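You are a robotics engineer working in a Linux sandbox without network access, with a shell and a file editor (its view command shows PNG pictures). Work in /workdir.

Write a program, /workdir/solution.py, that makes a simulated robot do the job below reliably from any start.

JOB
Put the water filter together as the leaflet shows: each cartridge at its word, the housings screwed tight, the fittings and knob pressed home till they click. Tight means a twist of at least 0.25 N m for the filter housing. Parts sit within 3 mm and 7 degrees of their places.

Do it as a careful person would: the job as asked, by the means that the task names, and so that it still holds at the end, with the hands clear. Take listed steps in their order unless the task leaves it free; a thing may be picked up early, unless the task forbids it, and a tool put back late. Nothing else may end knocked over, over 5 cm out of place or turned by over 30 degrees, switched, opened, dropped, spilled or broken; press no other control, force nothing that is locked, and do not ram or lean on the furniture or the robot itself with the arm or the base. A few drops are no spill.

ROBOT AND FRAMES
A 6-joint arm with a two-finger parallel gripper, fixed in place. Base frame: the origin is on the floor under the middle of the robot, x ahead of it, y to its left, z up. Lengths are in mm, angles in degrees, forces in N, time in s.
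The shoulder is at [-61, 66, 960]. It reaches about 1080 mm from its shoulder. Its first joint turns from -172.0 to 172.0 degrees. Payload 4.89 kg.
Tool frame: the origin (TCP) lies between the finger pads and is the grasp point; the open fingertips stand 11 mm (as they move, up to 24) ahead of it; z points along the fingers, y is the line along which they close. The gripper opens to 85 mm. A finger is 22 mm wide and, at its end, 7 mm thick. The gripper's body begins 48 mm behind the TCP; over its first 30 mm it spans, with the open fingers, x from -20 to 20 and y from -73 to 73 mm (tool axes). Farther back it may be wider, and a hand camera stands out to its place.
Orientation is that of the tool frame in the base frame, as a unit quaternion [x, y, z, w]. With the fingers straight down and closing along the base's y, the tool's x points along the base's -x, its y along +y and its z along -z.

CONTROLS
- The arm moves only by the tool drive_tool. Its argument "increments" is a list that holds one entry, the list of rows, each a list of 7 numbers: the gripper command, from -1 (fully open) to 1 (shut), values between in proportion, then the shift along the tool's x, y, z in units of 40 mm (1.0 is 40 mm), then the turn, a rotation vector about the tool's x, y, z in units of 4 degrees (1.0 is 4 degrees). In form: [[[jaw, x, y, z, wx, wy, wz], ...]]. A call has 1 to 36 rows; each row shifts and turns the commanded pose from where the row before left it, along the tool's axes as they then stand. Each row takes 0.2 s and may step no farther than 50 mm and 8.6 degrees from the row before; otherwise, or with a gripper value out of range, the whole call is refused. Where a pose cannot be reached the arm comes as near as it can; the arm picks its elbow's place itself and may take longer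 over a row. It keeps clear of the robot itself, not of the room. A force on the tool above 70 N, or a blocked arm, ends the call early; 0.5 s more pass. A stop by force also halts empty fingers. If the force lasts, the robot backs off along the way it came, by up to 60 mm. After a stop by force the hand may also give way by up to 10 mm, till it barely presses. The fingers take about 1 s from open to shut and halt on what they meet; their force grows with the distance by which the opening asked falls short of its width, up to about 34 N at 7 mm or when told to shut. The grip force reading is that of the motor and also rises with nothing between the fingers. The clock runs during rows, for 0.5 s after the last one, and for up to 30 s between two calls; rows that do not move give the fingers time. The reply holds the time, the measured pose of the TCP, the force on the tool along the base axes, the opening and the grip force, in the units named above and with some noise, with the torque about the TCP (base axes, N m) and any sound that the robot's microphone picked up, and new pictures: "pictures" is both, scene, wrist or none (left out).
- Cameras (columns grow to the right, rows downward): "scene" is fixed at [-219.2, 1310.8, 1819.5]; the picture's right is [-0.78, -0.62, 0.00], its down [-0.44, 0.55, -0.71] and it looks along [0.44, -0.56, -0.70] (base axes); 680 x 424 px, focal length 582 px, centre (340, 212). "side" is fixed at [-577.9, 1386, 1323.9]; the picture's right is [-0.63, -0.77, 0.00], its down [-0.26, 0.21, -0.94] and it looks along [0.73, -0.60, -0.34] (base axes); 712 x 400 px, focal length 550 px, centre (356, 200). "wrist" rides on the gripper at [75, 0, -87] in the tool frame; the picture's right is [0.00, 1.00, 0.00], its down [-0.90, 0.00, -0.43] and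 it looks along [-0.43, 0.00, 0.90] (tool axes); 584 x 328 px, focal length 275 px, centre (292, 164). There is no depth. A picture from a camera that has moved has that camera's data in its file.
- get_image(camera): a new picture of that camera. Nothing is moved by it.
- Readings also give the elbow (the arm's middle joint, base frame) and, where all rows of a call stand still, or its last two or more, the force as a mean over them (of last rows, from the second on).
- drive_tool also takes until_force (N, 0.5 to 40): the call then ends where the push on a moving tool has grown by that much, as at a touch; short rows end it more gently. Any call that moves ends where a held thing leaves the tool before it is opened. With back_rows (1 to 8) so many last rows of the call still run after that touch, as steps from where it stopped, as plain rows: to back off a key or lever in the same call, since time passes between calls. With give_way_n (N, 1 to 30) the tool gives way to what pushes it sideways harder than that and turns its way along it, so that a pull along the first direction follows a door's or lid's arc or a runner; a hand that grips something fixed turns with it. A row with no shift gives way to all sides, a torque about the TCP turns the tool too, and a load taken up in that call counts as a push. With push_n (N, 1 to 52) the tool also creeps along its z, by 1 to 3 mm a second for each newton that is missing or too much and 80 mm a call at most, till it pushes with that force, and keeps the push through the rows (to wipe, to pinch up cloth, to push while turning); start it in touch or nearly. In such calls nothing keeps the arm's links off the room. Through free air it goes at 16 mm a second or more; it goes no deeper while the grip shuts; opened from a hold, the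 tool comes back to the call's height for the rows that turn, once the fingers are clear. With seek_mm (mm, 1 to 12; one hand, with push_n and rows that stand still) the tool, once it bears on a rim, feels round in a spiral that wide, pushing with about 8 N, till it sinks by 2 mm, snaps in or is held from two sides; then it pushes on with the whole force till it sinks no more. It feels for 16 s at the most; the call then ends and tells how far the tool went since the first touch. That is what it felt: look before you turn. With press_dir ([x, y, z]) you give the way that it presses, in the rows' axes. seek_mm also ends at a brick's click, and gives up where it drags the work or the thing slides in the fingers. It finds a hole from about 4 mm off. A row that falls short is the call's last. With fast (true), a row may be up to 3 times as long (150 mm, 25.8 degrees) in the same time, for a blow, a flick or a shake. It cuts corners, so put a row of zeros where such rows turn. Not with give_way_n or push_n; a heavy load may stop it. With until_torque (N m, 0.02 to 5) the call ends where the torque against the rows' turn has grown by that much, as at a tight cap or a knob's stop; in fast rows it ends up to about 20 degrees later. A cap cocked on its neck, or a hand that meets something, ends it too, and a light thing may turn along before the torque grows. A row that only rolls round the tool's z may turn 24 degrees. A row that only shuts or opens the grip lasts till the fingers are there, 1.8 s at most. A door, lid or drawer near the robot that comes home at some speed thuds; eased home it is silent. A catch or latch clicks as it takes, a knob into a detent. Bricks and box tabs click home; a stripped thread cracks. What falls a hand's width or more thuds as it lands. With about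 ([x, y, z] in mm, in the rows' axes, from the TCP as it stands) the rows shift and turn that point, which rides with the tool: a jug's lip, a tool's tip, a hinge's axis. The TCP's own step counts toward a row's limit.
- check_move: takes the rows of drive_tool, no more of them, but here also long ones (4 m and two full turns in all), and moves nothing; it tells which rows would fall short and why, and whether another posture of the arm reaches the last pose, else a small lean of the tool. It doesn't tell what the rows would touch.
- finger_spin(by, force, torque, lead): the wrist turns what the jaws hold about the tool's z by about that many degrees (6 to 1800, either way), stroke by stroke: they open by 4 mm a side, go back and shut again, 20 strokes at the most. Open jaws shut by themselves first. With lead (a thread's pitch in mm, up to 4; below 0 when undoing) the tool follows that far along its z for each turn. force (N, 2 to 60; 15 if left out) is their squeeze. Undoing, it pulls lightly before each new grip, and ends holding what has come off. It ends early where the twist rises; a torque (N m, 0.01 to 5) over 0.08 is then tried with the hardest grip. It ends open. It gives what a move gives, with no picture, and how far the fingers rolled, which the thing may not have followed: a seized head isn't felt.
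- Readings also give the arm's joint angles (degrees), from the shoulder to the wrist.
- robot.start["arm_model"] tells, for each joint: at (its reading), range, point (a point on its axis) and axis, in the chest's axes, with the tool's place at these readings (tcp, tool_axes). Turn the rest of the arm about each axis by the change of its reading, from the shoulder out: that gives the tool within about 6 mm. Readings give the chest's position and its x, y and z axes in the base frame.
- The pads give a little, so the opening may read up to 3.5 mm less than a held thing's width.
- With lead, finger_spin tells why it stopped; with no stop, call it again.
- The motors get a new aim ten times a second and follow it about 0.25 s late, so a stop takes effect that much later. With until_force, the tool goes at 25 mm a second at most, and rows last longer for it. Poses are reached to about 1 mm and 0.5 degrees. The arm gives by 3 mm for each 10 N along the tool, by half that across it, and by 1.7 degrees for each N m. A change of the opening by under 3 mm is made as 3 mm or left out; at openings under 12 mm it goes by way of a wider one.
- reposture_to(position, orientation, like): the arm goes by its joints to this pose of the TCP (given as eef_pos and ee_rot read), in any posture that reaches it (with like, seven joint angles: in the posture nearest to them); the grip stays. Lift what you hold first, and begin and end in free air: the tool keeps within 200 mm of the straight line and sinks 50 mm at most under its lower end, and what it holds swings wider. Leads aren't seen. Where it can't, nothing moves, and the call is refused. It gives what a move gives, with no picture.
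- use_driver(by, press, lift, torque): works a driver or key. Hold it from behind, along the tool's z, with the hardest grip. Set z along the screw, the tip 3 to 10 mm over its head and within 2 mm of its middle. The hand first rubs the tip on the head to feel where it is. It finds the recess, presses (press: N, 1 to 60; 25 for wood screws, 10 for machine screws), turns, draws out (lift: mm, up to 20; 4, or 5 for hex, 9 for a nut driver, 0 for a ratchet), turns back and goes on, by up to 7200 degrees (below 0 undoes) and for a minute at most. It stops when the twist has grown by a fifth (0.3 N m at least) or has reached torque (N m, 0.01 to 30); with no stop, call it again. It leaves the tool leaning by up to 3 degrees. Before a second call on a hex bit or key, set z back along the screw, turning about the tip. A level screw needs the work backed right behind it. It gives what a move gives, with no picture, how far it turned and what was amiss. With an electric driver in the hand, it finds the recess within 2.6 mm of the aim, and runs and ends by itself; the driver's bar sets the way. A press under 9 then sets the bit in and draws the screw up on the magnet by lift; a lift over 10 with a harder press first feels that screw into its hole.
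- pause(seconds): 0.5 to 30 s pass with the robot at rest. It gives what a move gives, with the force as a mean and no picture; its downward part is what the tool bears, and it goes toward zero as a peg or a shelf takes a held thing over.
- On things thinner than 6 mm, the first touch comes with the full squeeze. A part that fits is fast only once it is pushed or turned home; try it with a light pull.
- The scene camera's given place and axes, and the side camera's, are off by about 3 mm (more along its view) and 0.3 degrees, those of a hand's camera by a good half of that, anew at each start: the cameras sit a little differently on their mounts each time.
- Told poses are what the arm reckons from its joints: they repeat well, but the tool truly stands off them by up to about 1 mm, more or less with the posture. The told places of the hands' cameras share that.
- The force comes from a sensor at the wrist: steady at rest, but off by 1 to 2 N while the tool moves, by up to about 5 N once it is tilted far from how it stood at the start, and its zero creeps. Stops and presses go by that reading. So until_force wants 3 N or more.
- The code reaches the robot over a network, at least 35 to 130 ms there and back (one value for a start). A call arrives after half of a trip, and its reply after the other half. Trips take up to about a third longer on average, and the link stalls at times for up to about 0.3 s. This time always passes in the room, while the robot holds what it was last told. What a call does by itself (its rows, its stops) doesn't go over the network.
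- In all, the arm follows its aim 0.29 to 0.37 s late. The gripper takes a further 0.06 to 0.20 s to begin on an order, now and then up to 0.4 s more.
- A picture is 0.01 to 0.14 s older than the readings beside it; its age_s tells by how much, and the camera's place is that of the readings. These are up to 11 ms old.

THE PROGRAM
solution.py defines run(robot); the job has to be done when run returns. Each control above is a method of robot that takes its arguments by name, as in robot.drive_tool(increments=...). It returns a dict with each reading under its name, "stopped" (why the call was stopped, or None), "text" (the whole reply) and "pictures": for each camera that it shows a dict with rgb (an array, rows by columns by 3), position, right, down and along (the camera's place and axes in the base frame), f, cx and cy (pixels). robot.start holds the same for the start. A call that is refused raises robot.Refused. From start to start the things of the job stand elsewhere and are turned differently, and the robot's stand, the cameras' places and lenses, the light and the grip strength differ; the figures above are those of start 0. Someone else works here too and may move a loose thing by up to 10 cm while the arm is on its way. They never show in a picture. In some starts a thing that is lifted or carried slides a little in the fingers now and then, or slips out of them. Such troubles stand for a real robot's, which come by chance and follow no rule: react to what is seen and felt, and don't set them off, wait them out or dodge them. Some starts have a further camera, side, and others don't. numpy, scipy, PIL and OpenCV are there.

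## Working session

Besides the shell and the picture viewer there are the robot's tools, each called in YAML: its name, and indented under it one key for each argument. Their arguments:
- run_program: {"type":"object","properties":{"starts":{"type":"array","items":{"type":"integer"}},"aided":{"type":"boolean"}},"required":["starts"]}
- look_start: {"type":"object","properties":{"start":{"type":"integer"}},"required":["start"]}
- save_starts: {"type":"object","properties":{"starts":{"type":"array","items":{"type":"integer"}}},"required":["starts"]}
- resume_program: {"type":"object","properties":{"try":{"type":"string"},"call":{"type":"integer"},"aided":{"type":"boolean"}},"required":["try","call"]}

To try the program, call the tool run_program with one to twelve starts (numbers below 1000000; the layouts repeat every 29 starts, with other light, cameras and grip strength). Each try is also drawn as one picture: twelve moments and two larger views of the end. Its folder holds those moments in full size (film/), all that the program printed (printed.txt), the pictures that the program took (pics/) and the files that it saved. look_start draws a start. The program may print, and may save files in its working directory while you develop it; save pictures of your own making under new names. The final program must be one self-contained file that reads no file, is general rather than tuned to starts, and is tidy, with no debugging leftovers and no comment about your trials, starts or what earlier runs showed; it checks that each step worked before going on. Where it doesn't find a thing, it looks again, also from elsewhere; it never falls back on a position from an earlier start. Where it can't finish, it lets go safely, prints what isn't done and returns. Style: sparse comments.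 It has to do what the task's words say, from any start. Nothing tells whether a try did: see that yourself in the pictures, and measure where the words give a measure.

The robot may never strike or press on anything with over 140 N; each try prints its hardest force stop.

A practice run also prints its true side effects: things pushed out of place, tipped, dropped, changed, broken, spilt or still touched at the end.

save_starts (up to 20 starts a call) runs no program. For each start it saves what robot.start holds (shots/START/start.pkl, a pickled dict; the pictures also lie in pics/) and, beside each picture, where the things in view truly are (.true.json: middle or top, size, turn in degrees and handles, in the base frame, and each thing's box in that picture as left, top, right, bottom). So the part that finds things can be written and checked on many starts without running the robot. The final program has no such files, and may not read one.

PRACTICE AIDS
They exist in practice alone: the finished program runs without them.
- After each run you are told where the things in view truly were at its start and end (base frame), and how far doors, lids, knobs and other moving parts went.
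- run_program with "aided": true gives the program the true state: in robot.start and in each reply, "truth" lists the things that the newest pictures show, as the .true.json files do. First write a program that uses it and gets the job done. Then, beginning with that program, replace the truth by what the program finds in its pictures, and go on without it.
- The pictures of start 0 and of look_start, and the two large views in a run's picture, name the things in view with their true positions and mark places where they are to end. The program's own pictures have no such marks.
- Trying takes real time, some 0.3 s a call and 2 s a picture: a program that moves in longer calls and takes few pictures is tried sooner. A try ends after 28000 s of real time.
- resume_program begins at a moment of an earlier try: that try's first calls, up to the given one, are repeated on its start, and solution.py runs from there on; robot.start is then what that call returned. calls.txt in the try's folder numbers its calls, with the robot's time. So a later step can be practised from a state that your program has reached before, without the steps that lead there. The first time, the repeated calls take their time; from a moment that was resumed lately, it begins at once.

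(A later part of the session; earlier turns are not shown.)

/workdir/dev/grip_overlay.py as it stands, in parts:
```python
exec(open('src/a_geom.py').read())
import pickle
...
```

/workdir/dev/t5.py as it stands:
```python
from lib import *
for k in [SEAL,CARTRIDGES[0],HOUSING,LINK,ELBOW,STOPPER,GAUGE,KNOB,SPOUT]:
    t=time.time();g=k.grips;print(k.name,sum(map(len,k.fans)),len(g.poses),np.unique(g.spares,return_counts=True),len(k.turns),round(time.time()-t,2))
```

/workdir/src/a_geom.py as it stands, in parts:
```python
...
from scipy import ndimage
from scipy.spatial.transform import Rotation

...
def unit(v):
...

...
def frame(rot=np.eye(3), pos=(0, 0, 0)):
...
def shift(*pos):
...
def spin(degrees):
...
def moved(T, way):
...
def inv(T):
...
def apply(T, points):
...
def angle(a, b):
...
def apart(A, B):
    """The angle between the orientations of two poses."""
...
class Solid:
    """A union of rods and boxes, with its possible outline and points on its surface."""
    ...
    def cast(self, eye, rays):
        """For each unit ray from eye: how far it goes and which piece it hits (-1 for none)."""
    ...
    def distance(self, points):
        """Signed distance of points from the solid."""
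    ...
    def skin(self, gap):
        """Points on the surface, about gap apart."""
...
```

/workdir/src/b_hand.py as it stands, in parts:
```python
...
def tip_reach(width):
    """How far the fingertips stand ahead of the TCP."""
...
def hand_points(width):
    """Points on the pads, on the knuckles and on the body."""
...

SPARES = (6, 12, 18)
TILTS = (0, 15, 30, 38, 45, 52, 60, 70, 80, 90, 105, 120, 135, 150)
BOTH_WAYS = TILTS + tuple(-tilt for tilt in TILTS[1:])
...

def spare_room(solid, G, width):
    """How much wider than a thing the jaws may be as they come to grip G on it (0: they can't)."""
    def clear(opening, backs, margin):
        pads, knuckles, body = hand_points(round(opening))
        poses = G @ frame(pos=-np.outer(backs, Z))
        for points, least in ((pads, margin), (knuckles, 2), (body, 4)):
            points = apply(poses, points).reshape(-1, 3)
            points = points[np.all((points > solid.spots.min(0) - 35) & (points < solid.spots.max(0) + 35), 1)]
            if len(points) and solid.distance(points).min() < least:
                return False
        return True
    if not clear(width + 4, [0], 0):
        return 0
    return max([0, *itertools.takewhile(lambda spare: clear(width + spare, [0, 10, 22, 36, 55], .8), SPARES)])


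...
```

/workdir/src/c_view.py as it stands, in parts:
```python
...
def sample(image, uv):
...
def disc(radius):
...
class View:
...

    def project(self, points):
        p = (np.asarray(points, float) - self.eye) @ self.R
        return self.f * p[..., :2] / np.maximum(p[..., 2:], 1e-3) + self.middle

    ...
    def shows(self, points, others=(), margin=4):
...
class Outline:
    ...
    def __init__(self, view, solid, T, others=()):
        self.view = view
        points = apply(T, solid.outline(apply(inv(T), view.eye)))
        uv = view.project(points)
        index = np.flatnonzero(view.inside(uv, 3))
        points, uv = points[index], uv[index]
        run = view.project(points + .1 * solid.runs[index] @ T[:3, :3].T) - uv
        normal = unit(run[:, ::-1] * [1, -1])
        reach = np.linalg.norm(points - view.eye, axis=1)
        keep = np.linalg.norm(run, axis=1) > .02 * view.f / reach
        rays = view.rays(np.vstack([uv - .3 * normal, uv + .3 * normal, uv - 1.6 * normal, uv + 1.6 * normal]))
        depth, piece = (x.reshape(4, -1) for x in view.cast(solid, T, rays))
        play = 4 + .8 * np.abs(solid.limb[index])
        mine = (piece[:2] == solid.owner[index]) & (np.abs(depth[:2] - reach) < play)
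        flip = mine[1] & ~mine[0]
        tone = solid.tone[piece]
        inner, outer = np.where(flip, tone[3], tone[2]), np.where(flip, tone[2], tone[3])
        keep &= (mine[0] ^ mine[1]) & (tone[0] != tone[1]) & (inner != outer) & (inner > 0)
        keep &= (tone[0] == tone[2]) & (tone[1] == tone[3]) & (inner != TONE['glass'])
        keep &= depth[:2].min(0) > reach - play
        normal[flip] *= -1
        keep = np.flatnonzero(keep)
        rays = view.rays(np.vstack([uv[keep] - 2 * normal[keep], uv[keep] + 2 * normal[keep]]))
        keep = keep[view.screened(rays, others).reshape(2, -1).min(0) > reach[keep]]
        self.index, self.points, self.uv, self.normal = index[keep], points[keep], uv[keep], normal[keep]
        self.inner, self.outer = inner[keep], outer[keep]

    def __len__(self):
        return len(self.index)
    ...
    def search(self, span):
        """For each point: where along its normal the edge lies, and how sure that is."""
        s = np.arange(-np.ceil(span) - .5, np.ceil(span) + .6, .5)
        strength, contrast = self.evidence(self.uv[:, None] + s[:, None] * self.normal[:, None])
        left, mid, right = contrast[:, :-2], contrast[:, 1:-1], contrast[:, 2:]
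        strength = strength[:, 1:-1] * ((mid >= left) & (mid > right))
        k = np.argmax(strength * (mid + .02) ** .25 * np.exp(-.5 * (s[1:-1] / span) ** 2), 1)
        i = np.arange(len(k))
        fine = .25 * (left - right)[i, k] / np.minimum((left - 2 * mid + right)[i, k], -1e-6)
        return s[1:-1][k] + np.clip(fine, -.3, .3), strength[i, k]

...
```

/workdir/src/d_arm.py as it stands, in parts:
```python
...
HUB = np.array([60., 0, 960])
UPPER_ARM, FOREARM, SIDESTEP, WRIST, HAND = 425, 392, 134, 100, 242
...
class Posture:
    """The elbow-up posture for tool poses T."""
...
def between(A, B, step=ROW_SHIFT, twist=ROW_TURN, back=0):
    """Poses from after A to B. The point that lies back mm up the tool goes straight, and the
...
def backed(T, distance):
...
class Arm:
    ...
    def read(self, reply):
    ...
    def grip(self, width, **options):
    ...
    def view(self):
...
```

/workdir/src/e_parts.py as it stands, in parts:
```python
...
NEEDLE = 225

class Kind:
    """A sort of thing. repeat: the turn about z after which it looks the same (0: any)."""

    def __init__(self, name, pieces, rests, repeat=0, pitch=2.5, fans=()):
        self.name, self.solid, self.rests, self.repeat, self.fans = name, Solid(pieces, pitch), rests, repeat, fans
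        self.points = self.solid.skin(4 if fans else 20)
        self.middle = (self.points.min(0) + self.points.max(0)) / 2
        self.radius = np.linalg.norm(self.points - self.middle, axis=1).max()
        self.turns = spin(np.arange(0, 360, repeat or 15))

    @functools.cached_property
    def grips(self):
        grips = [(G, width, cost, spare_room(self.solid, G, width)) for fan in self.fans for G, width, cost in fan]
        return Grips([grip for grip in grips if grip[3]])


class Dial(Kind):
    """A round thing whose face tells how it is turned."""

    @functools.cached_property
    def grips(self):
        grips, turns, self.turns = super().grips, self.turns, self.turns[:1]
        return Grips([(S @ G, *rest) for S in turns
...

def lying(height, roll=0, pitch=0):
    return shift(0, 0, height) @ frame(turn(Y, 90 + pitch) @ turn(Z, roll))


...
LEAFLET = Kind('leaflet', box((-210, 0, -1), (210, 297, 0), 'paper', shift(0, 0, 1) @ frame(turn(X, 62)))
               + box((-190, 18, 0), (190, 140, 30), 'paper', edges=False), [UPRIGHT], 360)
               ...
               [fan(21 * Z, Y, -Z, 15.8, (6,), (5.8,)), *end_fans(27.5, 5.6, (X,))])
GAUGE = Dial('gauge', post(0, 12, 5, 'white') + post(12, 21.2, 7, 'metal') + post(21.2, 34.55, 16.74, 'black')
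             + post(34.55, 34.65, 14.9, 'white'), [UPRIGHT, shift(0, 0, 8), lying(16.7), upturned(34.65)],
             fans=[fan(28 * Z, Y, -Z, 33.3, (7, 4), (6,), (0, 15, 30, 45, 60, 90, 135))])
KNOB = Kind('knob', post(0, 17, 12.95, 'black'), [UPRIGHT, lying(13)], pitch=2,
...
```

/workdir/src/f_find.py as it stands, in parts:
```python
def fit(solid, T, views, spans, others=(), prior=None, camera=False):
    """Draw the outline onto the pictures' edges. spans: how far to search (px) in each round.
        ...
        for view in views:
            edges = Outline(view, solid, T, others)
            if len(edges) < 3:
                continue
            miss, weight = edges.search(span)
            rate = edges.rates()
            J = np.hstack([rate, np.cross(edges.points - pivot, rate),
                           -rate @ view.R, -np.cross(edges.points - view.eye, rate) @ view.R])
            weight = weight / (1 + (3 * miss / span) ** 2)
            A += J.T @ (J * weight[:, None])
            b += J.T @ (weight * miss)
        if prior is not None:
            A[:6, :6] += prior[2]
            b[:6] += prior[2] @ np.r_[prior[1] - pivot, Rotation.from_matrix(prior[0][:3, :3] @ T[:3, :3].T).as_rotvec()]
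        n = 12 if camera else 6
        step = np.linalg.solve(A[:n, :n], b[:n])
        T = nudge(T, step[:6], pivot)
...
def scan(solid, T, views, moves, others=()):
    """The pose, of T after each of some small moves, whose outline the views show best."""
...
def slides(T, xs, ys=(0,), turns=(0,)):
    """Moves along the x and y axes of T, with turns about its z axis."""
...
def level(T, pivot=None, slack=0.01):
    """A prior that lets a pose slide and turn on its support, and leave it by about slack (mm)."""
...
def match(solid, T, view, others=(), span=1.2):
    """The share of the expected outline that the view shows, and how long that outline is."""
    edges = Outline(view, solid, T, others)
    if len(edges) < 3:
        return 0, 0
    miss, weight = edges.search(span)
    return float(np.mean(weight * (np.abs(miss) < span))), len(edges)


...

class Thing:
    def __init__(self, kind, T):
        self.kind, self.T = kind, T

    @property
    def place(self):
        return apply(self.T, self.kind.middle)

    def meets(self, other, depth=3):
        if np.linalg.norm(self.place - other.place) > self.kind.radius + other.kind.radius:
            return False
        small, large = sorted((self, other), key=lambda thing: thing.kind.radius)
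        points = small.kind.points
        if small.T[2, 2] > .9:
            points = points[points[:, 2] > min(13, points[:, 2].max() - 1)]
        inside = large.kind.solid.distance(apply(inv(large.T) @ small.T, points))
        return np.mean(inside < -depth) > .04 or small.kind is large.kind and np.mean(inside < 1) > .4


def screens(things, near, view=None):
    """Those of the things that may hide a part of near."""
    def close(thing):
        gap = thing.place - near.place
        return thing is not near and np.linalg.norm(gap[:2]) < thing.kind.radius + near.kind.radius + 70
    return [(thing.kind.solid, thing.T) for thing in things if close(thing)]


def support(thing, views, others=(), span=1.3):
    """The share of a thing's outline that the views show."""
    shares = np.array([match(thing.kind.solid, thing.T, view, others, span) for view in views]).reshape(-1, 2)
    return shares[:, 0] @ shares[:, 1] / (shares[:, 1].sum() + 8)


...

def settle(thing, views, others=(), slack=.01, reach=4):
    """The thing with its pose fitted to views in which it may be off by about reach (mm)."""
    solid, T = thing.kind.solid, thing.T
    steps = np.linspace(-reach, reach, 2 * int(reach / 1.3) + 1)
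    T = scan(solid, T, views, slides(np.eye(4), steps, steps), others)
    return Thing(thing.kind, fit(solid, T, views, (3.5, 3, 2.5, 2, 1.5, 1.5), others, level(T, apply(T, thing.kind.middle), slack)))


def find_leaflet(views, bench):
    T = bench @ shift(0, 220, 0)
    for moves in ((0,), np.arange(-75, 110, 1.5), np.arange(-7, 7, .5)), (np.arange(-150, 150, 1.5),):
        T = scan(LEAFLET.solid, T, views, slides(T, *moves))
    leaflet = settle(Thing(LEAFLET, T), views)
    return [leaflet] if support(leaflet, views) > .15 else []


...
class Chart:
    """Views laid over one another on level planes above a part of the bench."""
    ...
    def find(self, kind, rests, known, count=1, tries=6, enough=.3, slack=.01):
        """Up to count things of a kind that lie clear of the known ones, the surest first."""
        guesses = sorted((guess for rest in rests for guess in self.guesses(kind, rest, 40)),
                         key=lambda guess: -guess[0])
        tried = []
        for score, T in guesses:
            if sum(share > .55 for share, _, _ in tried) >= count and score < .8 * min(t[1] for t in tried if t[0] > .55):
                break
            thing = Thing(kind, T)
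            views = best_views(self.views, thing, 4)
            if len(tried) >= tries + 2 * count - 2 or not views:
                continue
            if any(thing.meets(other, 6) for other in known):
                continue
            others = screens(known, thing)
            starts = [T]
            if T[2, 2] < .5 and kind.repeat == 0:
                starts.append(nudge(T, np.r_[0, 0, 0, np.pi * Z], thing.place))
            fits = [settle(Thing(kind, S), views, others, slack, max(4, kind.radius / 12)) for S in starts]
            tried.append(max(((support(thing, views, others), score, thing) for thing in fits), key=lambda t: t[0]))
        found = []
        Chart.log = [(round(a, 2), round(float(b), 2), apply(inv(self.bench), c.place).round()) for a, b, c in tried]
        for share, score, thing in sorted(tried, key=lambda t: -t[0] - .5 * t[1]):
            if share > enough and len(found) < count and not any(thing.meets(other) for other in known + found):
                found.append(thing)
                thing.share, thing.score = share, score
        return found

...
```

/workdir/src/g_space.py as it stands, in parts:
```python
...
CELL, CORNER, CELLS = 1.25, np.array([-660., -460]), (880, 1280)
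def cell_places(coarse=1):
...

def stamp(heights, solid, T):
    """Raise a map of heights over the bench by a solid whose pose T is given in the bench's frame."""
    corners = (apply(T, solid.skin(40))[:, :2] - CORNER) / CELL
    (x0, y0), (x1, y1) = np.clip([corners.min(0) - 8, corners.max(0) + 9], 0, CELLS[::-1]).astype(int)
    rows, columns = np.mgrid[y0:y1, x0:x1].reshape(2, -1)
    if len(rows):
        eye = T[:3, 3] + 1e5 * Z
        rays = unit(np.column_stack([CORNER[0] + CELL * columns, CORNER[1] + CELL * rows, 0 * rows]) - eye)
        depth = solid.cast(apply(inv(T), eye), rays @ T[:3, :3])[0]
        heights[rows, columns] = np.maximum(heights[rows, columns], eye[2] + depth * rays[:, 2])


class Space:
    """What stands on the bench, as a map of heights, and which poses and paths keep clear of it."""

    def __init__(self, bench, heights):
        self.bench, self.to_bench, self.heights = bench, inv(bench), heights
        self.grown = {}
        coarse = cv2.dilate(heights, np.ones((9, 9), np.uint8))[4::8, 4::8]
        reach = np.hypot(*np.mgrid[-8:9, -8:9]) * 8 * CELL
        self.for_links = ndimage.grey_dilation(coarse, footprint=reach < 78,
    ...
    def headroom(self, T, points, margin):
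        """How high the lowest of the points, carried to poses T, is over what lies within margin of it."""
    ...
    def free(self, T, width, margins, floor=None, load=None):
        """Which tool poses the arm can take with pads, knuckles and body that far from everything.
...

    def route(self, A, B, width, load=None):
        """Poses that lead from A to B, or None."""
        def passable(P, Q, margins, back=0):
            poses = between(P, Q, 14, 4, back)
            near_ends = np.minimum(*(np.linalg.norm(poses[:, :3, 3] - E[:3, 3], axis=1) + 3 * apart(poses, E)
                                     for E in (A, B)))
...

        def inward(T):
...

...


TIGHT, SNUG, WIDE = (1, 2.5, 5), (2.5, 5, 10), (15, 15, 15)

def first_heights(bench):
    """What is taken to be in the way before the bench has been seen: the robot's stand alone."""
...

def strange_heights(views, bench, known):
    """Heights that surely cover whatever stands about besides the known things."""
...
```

```bash
cd /workdir && python - <<'E'
s=open('src/b_hand.py').read()
s=s[:s.index('def spare_room')]+'''def takes(solid, G, width):
    """Whether the open hand can come to grip G on a solid, and close, without meeting other parts of it."""
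    low, high = solid.skin(4).min(0) - 4, solid.skin(4).max(0) + 4
    for opening, backs, margin in ((width + 4, [0], 0), (width + 18, [0, 12, 28, 50], .8)):
        for points, least in zip(hand_points(round(opening)), (margin, 2, 4)):
            points = apply(G @ frame(pos=-np.outer(backs, Z)), points).reshape(-1, 3)
            points = points[np.all((points > low) & (points < high), 1)]
            if len(points) and solid.distance(points).min() < least:
                return False
    return True


class Grips:
    """Tool poses in a thing's frame, the widths they close to and their costs."""

    def __init__(self, grips):
        self.poses, self.widths, self.costs = (np.array(column) for column in zip(*grips))
'''
s=s.replace("SPARES = (6, 12, 18)\n","")
open('src/b_hand.py','w').write(s)

s=open('src/e_parts.py').read()
a=s.index('class Kind');b=s.index('def lying')
s=s[:a]+'''class Kind:
    """A sort of thing.

    rests: how it stands or lies, the likeliest first. repeat: the turn about z after which its shape
    is the same (0: any). marked: its face tells how it is turned all the same.
    """

    def __init__(self, name, pieces, rests, repeat=0, pitch=2.5, fans=(), marked=False):
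        self.name, self.solid, self.rests, self.repeat = name, Solid(pieces, pitch), rests, repeat
        self.fans, self.marked = fans, marked
        self.points = self.solid.skin(4 if fans else 20)
        self.middle = (self.points.min(0) + self.points.max(0)) / 2
        self.radius = np.linalg.norm(self.points - self.middle, axis=1).max()
        self.turns = spin(np.arange(0, 360, 360 if marked else repeat or 15))

    @functools.cached_property
    def grips(self):
        grips = [grip for fan in self.fans for grip in fan if takes(self.solid, *grip[:2])]
        return Grips([(S @ G, *rest) for S in spin(np.arange(0, 360, 15 if self.marked else 360)) for G, *rest in grips])


'''+s[b:]
s=s.replace("GAUGE = Dial(","GAUGE = Kind(").replace("(7, 4), (6,), (0, 15, 30, 45, 60, 90, 135))])","(7, 4), (6,), (0, 15, 30, 45, 60, 90, 135))], marked=True)")
open('src/e_parts.py','w').write(s)

s=open('src/c_view.py').read()
s=s.replace('''        self.inner, self.outer = inner[keep], outer[keep]
''','''        self.inner, self.outer = inner[keep], outer[keep]
        self.zoom = view.zoom(reach[keep].mean()) if len(keep) else 1
''')
s=s.replace('''    def project(self, points):''','''    def zoom(self, distance):
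        """By how much tolerances in pixels widen for what is that near."""
        return max(1, self.f / distance / 1.3)

    def project(self, points):''')
s=s.replace('''        s = np.arange(-np.ceil(span) - .5, np.ceil(span) + .6, .5)
''','''        span = span * self.zoom
        s = np.arange(-np.ceil(span) - .5, np.ceil(span) + .6, .5)
''')
open('src/c_view.py','w').write(s)

s=open('src/f_find.py').read()
s=s.replace("weight = weight / (1 + (3 * miss / span) ** 2)","weight = weight / (1 + (3 * miss / span / edges.zoom) ** 2)")
s=s.replace("np.mean(weight * (np.abs(miss) < span))","np.mean(weight * (np.abs(miss) < span * edges.zoom))")
s=s.replace('''class Thing:
    def __init__(self, kind, T):
        self.kind, self.T = kind, T
''','''class Thing:
    """slack: how far (mm) its height may be off; small where it rests on a known level."""

    def __init__(self, kind, T, slack=.01):
        self.kind, self.T, self.slack, self.doubts = kind, T, slack, 0
''')
a=s.index('def screens');b=s.index('def support')
s=s[:a]+'''def screens(things, near, reach=70):
    """Those of the things that may hide a part of near."""
    def close(thing):
        gap = thing.place - near.place
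        return thing is not near and np.linalg.norm(gap[:2]) < thing.kind.radius + near.kind.radius + reach
    return [(thing.kind.solid, thing.T) for thing in things if close(thing)]


'''+s[b:]
a=s.index('def settle');b=s.index('def find_leaflet')
s=s[:a]+'''def settle(thing, views, others=(), reach=4):
    """The thing with its pose fitted to views in which it may be off by about reach (mm)."""
    solid = thing.kind.solid
    zoom = max(view.zoom(np.linalg.norm(view.eye - thing.place)) for view in views)
    steps = np.linspace(-reach, reach, 2 * int(reach * zoom / 1.3) + 1)
    T = scan(solid, thing.T, views, slides(np.eye(4), steps, steps), others)
    T = fit(solid, T, views, (3.5, 3, 2.5, 2, 1.5, 1.5), others, level(T, apply(T, thing.kind.middle), thing.slack))
    return Thing(thing.kind, T, thing.slack)


def read_dial(T, view):
    """The gauge's pose T, turned so that the needle points as in the view."""
    degrees = np.arange(0, 360, 1.5)
    points = apply(T @ spin(degrees), [(r, 0, 34.6) for r in np.arange(3, 9.6, .5)])
    if T[2, 2] < .9 or not view.shows(points[::10]).all():
        return None
    return T @ spin(degrees[sample(view.colour, view.project(points))[..., 1:].sum((1, 2)).argmin()] - NEEDLE)


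'''+s[b:]
s=s.replace('''            fits = [settle(Thing(kind, S), views, others, slack, max(4, kind.radius / 12)) for S in starts]''','''            fits = [settle(Thing(kind, S, slack), views, others, max(4, kind.radius / 12)) for S in starts]''')
s=s.replace('''        small, large = sorted((self, other), key=lambda thing: thing.kind.radius)
''','''        small, large = sorted((self, other), key=lambda thing: thing.kind.radius)
        if large.kind is LEAFLET:
            x, y, _ = apply(inv(large.T), small.place)
            return abs(x) < 215 and -3 < y < 170
''')
open('src/f_find.py','w').write(s)

s=open('src/g_space.py').read()
a=s.index('def stamp');b=s.index('class Space')
s=s[:a]+'''@functools.lru_cache(100)
def relief(solid, pose):
    T = np.reshape(pose, (4, 4))
    corners = (apply(T, solid.skin(40))[:, :2] - CORNER) / CELL
    (x0, y0), (x1, y1) = np.clip([corners.min(0) - 8, corners.max(0) + 9], 0, CELLS[::-1]).astype(int)
    rows, columns = np.mgrid[y0:y1, x0:x1].reshape(2, -1)
    eye = T[:3, 3] + 1e5 * Z
    rays = unit(np.column_stack([CORNER[0] + CELL * columns, CORNER[1] + CELL * rows, 0 * rows]) - eye)
    return rows, columns, eye[2] + solid.cast(apply(inv(T), eye), rays @ T[:3, :3])[0] * rays[:, 2]


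def stamped(heights, bench, things):
    """A map of heights over the bench, raised by some things."""
    heights = heights.copy()
    for thing in things:
        rows, columns, tops = relief(thing.kind.solid, tuple((inv(bench) @ thing.T).flat))
        heights[rows, columns] = np.maximum(heights[rows, columns], tops)
    return heights


'''+s[b:]
a=s.index('    def route');b=s.index('TIGHT, SNUG, WIDE')
s=s[:a]+'''    def raised(self, T, width, load=None):
        """The pose T, lifted till hand and load are clear."""
        poses = moved(T, np.outer(np.arange(0, 260, 5), Z))
        return poses[self.free(poses, width, SNUG, load=load).argmax()]

    def route(self, start, end, width, load=None):
        """Poses that lead from start to end, or None."""
        A, B = self.raised(start, width, load), self.raised(end, width, load)

        def passable(P, Q, back=0):
            poses = between(P, Q, 14, 4, back)
            far = np.minimum(*(np.linalg.norm(poses[:, :3, 3] - E[:3, 3], axis=1) + 3 * apart(poses, E)
                               for E in (A, B))) > 50
            return (self.free(poses[far], width, WIDE if P[2, 3] > A[2, 3] - 1 or Q is not B else SNUG, load=load).all()
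                    and self.free(poses[~far], width, TIGHT, load=load).all())

        def inward(T):
            return unit(unit((HUB - T[:3, 3]) * [1, 1, 0]) - self.bench[:3, 1])

        def leg(P, Q, step):
            return [] if np.allclose(P, Q) else [*between(P, Q, step)]

        low = min(A[2, 3], B[2, 3])
        for height, pull in sorted(itertools.product((0, 20, 45, 75, 110, 150, 200, 260), (0, 50, 130)),
                                   key=lambda option: option[0] + 1.5 * option[1]):
            P, Q = (moved(T, max(0, low + height - T[2, 3]) * Z + pull * inward(T)) for T in (A, B))
            if not self.free(np.array([P, Q]), width, TIGHT, load=load).all():
                continue
            for back in (0, HAND) if angle(A[:3, 2], B[:3, 2]) > 20 else (0,):
                if passable(P, Q, back) and (not pull or passable(A, P) and passable(Q, B)):
                    rise, sink = leg(start, A, 12) + leg(A, P, 35), leg(Q, B, 35) + leg(B, end, 12)
                    return rise + rise[-1:] + [*between(P, Q, back=back)] + [Q][:len(sink)] + sink
        return None


'''+s[b:]
s=s.replace("WIDE if P[2, 3] > A[2, 3] - 1 or Q is not B else SNUG","WIDE")
s=s.replace("TIGHT, SNUG, WIDE = (1, 2.5, 5), (2.5, 5, 10), (15, 15, 15)","TIGHT, SNUG, ROOMY, WIDE = (1, 2.5, 5), (2.5, 5, 10), (5, 9, 15), (15, 15, 15)")
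a=s.index('def strange_heights')
s=s[:a]+'''def within(things, bench, x, y):
    """How far places on the bench lie inside the smallest convex patch that holds the things."""
    points = np.vstack([apply(inv(bench) @ thing.T, thing.kind.points) for thing in things])
    sides = ConvexHull(points[(points[:, 2] < 60) & (points[:, 2] > -2), :2]).equations
    return -(np.multiply.outer(x, sides[:, 0]) + np.multiply.outer(y, sides[:, 1]) + sides[:, 2]).max(-1)


def strange_heights(views, bench, known, complete):
    """Heights that cover whatever stands about besides the known things.

    complete: the whole kit is known, so that nothing else lies among its parts.
    """
    coarse = 4
    x, y = cell_places(coarse)
    chart = Chart(views, bench, (x[0, 0], y[0, 0]), (x[0, -1] + 1.5 * coarse * CELL, y[-1, 0] + 1.5 * coarse * CELL),
                  coarse * CELL)
    taken = cv2.dilate(stamped(np.zeros(CELLS, np.float32), bench, known), disc(22 / CELL))[2::coarse, 2::coarse] > 0
    if complete:
        taken |= within(known, bench, x, y) > -10
    filled = chart.filled(0)
    front = np.median(np.where(filled, 0, y).min(0)[np.abs(x[0]) < 350])
    strange = cv2.morphologyEx((filled & ~taken & (y > front + 20)).astype(np.uint8), cv2.MORPH_OPEN, disc(2)) > 0
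    strange = filled & (cv2.dilate(strange.astype(np.uint8), disc(1)) > 0)
    heights = np.zeros(x.shape, np.float32)
    for z in range(10, 180, 10):
        heights[strange] = z
        strange &= chart.filled(z)
    heights[strange] = np.maximum(175, 2 * (y[strange] - 160))
    heights = np.maximum(heights, 2 * (y - 380))
    return np.maximum(first_heights(bench), np.kron(heights, np.ones((coarse, coarse)))).astype(np.float32)
'''
open('src/g_space.py','w').write(s)
s=open('src/a_geom.py').read()
s=s.replace("from scipy.spatial.transform","from scipy.spatial import ConvexHull\nfrom scipy.spatial.transform")
open('src/a_geom.py','w').write(s)
E
cat > src/h_plan.py <<'E'


# ---------------------------------------------------------------- planning grips

PICK = ((TIGHT, 7, 9), (SNUG, 12, 3), (ROOMY, 18, 0))
PLACE = ((TIGHT, 6, 6), (SNUG, 6, 2), (ROOMY, 6, 0))
FLOOR = 1.2


class Holds:
    """For each grip on a thing at pose T: the best tool pose, how far the jaws open there, and the cost.

    tiers: margins, spare opening and the cost of having no more room than that, the tightest first.
    """

    def __init__(self, space, kind, T, tiers, grips=None):
        grips = grips or kind.grips
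        poses = T @ kind.turns[:, None] @ grips.poses
        tilt, slope = angle(poses[..., :3, 2], -Z), np.abs(90 - angle(poses[..., :3, 1], Z))
        live = (tilt < 78) & (slope < 35)
        cost, gape = np.full(live.shape, np.inf), np.zeros(live.shape)
        for width in np.unique(grips.widths):
            ok = live & (grips.widths == width)
            for margins, spare, dislike in tiers:
                ok[ok] = space.free(poses[ok], width + spare, margins, FLOOR)
                ok[ok] = space.free(poses[ok], width, margins, FLOOR)
                for back in (18, 40):
                    ok[ok] = space.free(backed(poses[ok], back), width + spare, margins, FLOOR)
                cost[ok], gape[ok] = dislike, width + spare
        ok = np.isfinite(cost)
        posture = Posture(poses[ok])
        _, pitch, yaw, roll = np.abs(posture.angles.T)
        cost[ok] += ((tilt[ok] / 45) ** 2 + slope[ok] / 6 + (roll / 150) ** 4 + (yaw / 55) ** 4
                     + np.maximum(posture.span - 770, 0) / 12)
        best = cost.argmin(0), np.arange(cost.shape[1])
        self.poses, self.gapes, self.costs = poses[best], gape[best], cost[best]


class Move:
    """Taking a part with the tool at hold (in its frame) and bringing it to target."""

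    def __init__(self, part, picks, places, index, seated):
        self.hold, self.gape = inv(part.T) @ picks.poses[index], picks.gapes[index]
        self.width = part.kind.grips.widths[index]
        self.target, self.seated = places.poses[index] @ inv(self.hold), seated


def standoff(kind, hold, width):
    """How far back from a grip the fingertips are clear of the thing."""
    return np.clip(tip_reach(width) - apply(inv(hold), kind.points)[:, 2].min() + 12, 30, 65)


def load_points(kind, hold):
    return apply(inv(hold), kind.solid.skin(7))


class Planner:
    """Finds a move for a part in a space that doesn't hold that part."""

    def __init__(self, space, part, spots):
        self.space, self.part, self.spots, self.kind = space, part, spots, part.kind
        self.picks = Holds(space, self.kind, part.T, PICK)

    def moves(self, target, height, seated, extra=0):
        """Moves to target, from which the part is let go at a height and brought down from a greater."""
        drop, hover = height
        places = Holds(self.space, self.kind, moved(target, drop * Z), PLACE)
        costs = self.picks.costs + self.kind.grips.costs + places.costs + extra
        places.poses = moved(places.poses, -drop * Z)
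        for index in np.argsort(costs)[:4]:
            if np.isfinite(costs[index]):
                move = Move(self.part, self.picks, places, index, seated)
                if self.space.route(self.picks.poses[index], moved(places.poses[index], hover * Z), move.width,
                                    load_points(self.kind, move.hold)) is not None:
                    move.cost = costs[index]
                    return move
        return None

    def onward(self, T, goal):
        """What it costs to take the part from pose T to the place whose holds are goal."""
        return (Holds(self.space, self.kind, T, PICK).costs + self.kind.grips.costs + goal.costs).min()

    def resting_places(self):
        """Poses in which the part could be laid down on free bench."""
        rests = [rest for rest in self.kind.rests[:2] + self.kind.rests[2:3] if apply(rest, self.kind.points)[:, 2].min() < 2]
        for x, y in self.spots(self.space, self.kind):
            for rest in rests:
                centre = apply(rest, self.kind.middle) * [1, 1, 0]
                for degrees in range(0, 360 if rest[2, 2] < .9 or len(self.kind.turns) < 3 else 1, 45):
                    T = self.space.bench @ shift(x, y, 0) @ spin(degrees) @ shift(-centre) @ rest
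                    if self.space.headroom(T, self.kind.points, 12) > -2:
                        yield T

    def aside(self, goal, enough=16):
        """A move to free bench from where the part can go on to the goal."""
        best = None
        for T in self.resting_places():
            onward = self.onward(T, goal)
            move = np.isfinite(onward) and self.moves(T, (0, 15), False, onward)
            if move and (best is None or move.cost < best.cost):
                best = move
            if best and best.cost < enough:
                break
            enough += .25
        return best

    def home(self, site, base):
        """The first move on the part's way to a site."""
        target, height = base @ site.home, (site.drop, site.mouth + 14)
        options = [self.moves(target, height, True)]
        if options[0] and options[0].cost < 14:
            return options[0]
        goal = Holds(self.space, self.kind, moved(target, site.drop * Z), PLACE)
        if not np.isfinite(goal.costs).any() or not np.isfinite(self.picks.costs).any():
            return None
        if len(self.kind.turns) == 1 and np.linalg.norm(self.part.T[:3, 3] - target[:3, 3]) > 10:
            for T in target @ spin(np.arange(45, 360, 45)):
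                if self.space.headroom(T, self.kind.points[self.kind.points[:, 2] > 17], 4) > 2:
                    options.append(self.moves(T, height, True, self.onward(T, goal) + 2))
        if not any(options):
            options.append(self.aside(goal))
        return min(filter(None, options), key=lambda move: move.cost, default=None)


def free_spots(space, kind, things):
    """Places among the things with room for a kind, those that the arm reaches best first."""
    x, y = cell_places(8)
    room = ndimage.distance_transform_edt(space.heights[4::8, 4::8] < 1) * 8 * CELL
    places = apply(space.bench, np.stack([x, y, 0 * x], -1))
    score = np.minimum(room, kind.radius + 50) - np.abs(np.linalg.norm((places - HUB)[..., :2], axis=-1) - 600) / 8
    score[(within(things, space.bench, x, y) < kind.radius * .6) | (room < kind.radius * .5 + 14)] = -np.inf
    for _ in range(7):
        best = np.unravel_index(score.argmax(), score.shape)
        if np.isfinite(score[best]):
            yield x[best], y[best]
            score[np.hypot(x - x[best], y - y[best]) < 60] = -np.inf
E
python dev/t5.py 2>&1 | tail -3; sed -i 's/np.unique(g.spares,return_counts=True),//' dev/t5.py; python dev/t5.py; cat dev/lst.py; python dev/lst.py 2>/dev/null | head -5
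```

```text
    t=time.time();g=k.grips;print(k.name,sum(map(len,k.fans)),len(g.poses),np.unique(g.spares,return_counts=True),len(k.turns),round(time.time()-t,2))
                                                                                     ^^^^^^^^
AttributeError: 'Grips' object has no attribute 'spares'
seal 2 2 24 0.02
silt cartridge 84 66 24 0.09
housing 84 68 24 0.13
link 152 152 2 0.23
elbow 152 152 1 0.21
stopper 70 70 24 0.07
gauge 38 912 1 0.02
knob 38 38 24 0.03
spout 590 498 1 0.64
import json,glob,pickle,sys,numpy as np
for s in range(0,31):
    th={}
    for f in glob.glob(f'shots/{s}/pics/*.true.json'):
        for t in json.load(open(f))['things']:
            th[(t['name'],tuple(t['centre']))]=t
    d=pickle.load(open(f'shots/{s}/start.pkl','rb'))
    b=[t for k,t in th.items() if k[0]=='filter base'][0]
    a=np.radians(b['yaw']);R=np.array([[np.cos(a),np.sin(a)],[-np.sin(a),np.cos(a)]])
    print('==',s,list(d['pictures']),d['eef_pos'],'chest',d['chest position'][2],'base',b['centre'],b['yaw'],b['foot_top_z'],b['size'],len(th))
    if s<4 or len(sys.argv)>1:
      for k in sorted(th):
        t=th[k]
        l=R@(np.array(t['centre'][:2])-b['centre'][:2])
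        print('   ',k[0],t['centre'],l.round(),t['size'],t['yaw'],t['tilt'],t['foot_top_z'],{a:b for a,b in t.items() if a not in ('name','centre','size','yaw','tilt','foot_top_z','box')})
== 0 ['scene', 'wrist', 'side'] [170.2, 486.3, 1060.1] chest 959.8 base [416.0, 556.0, 767.0] -91.0 [740.0, 794.0] [296.0, 140.0, 54.0] 16
    carbon cartridge [259.0, 729.0, 783.0] [-170. -160.] [38.0, 38.0, 86.0] 12.0 0 [740.0, 826.0] {}
    drain stopper [555.0, 509.0, 748.0] [ 45. 140.] [16.0, 16.0, 28.0] 143.0 90 [740.0, 756.0] {}
    filter base [416.0, 556.0, 767.0] [0. 0.] [296.0, 140.0, 54.0] -91.0 0 [740.0, 794.0] {}
    filter housing [280.0, 848.0, 768.0] [-290. -141.] [57.0, 57.0, 98.0] 126.0 90 [740.0, 797.0] {}
```

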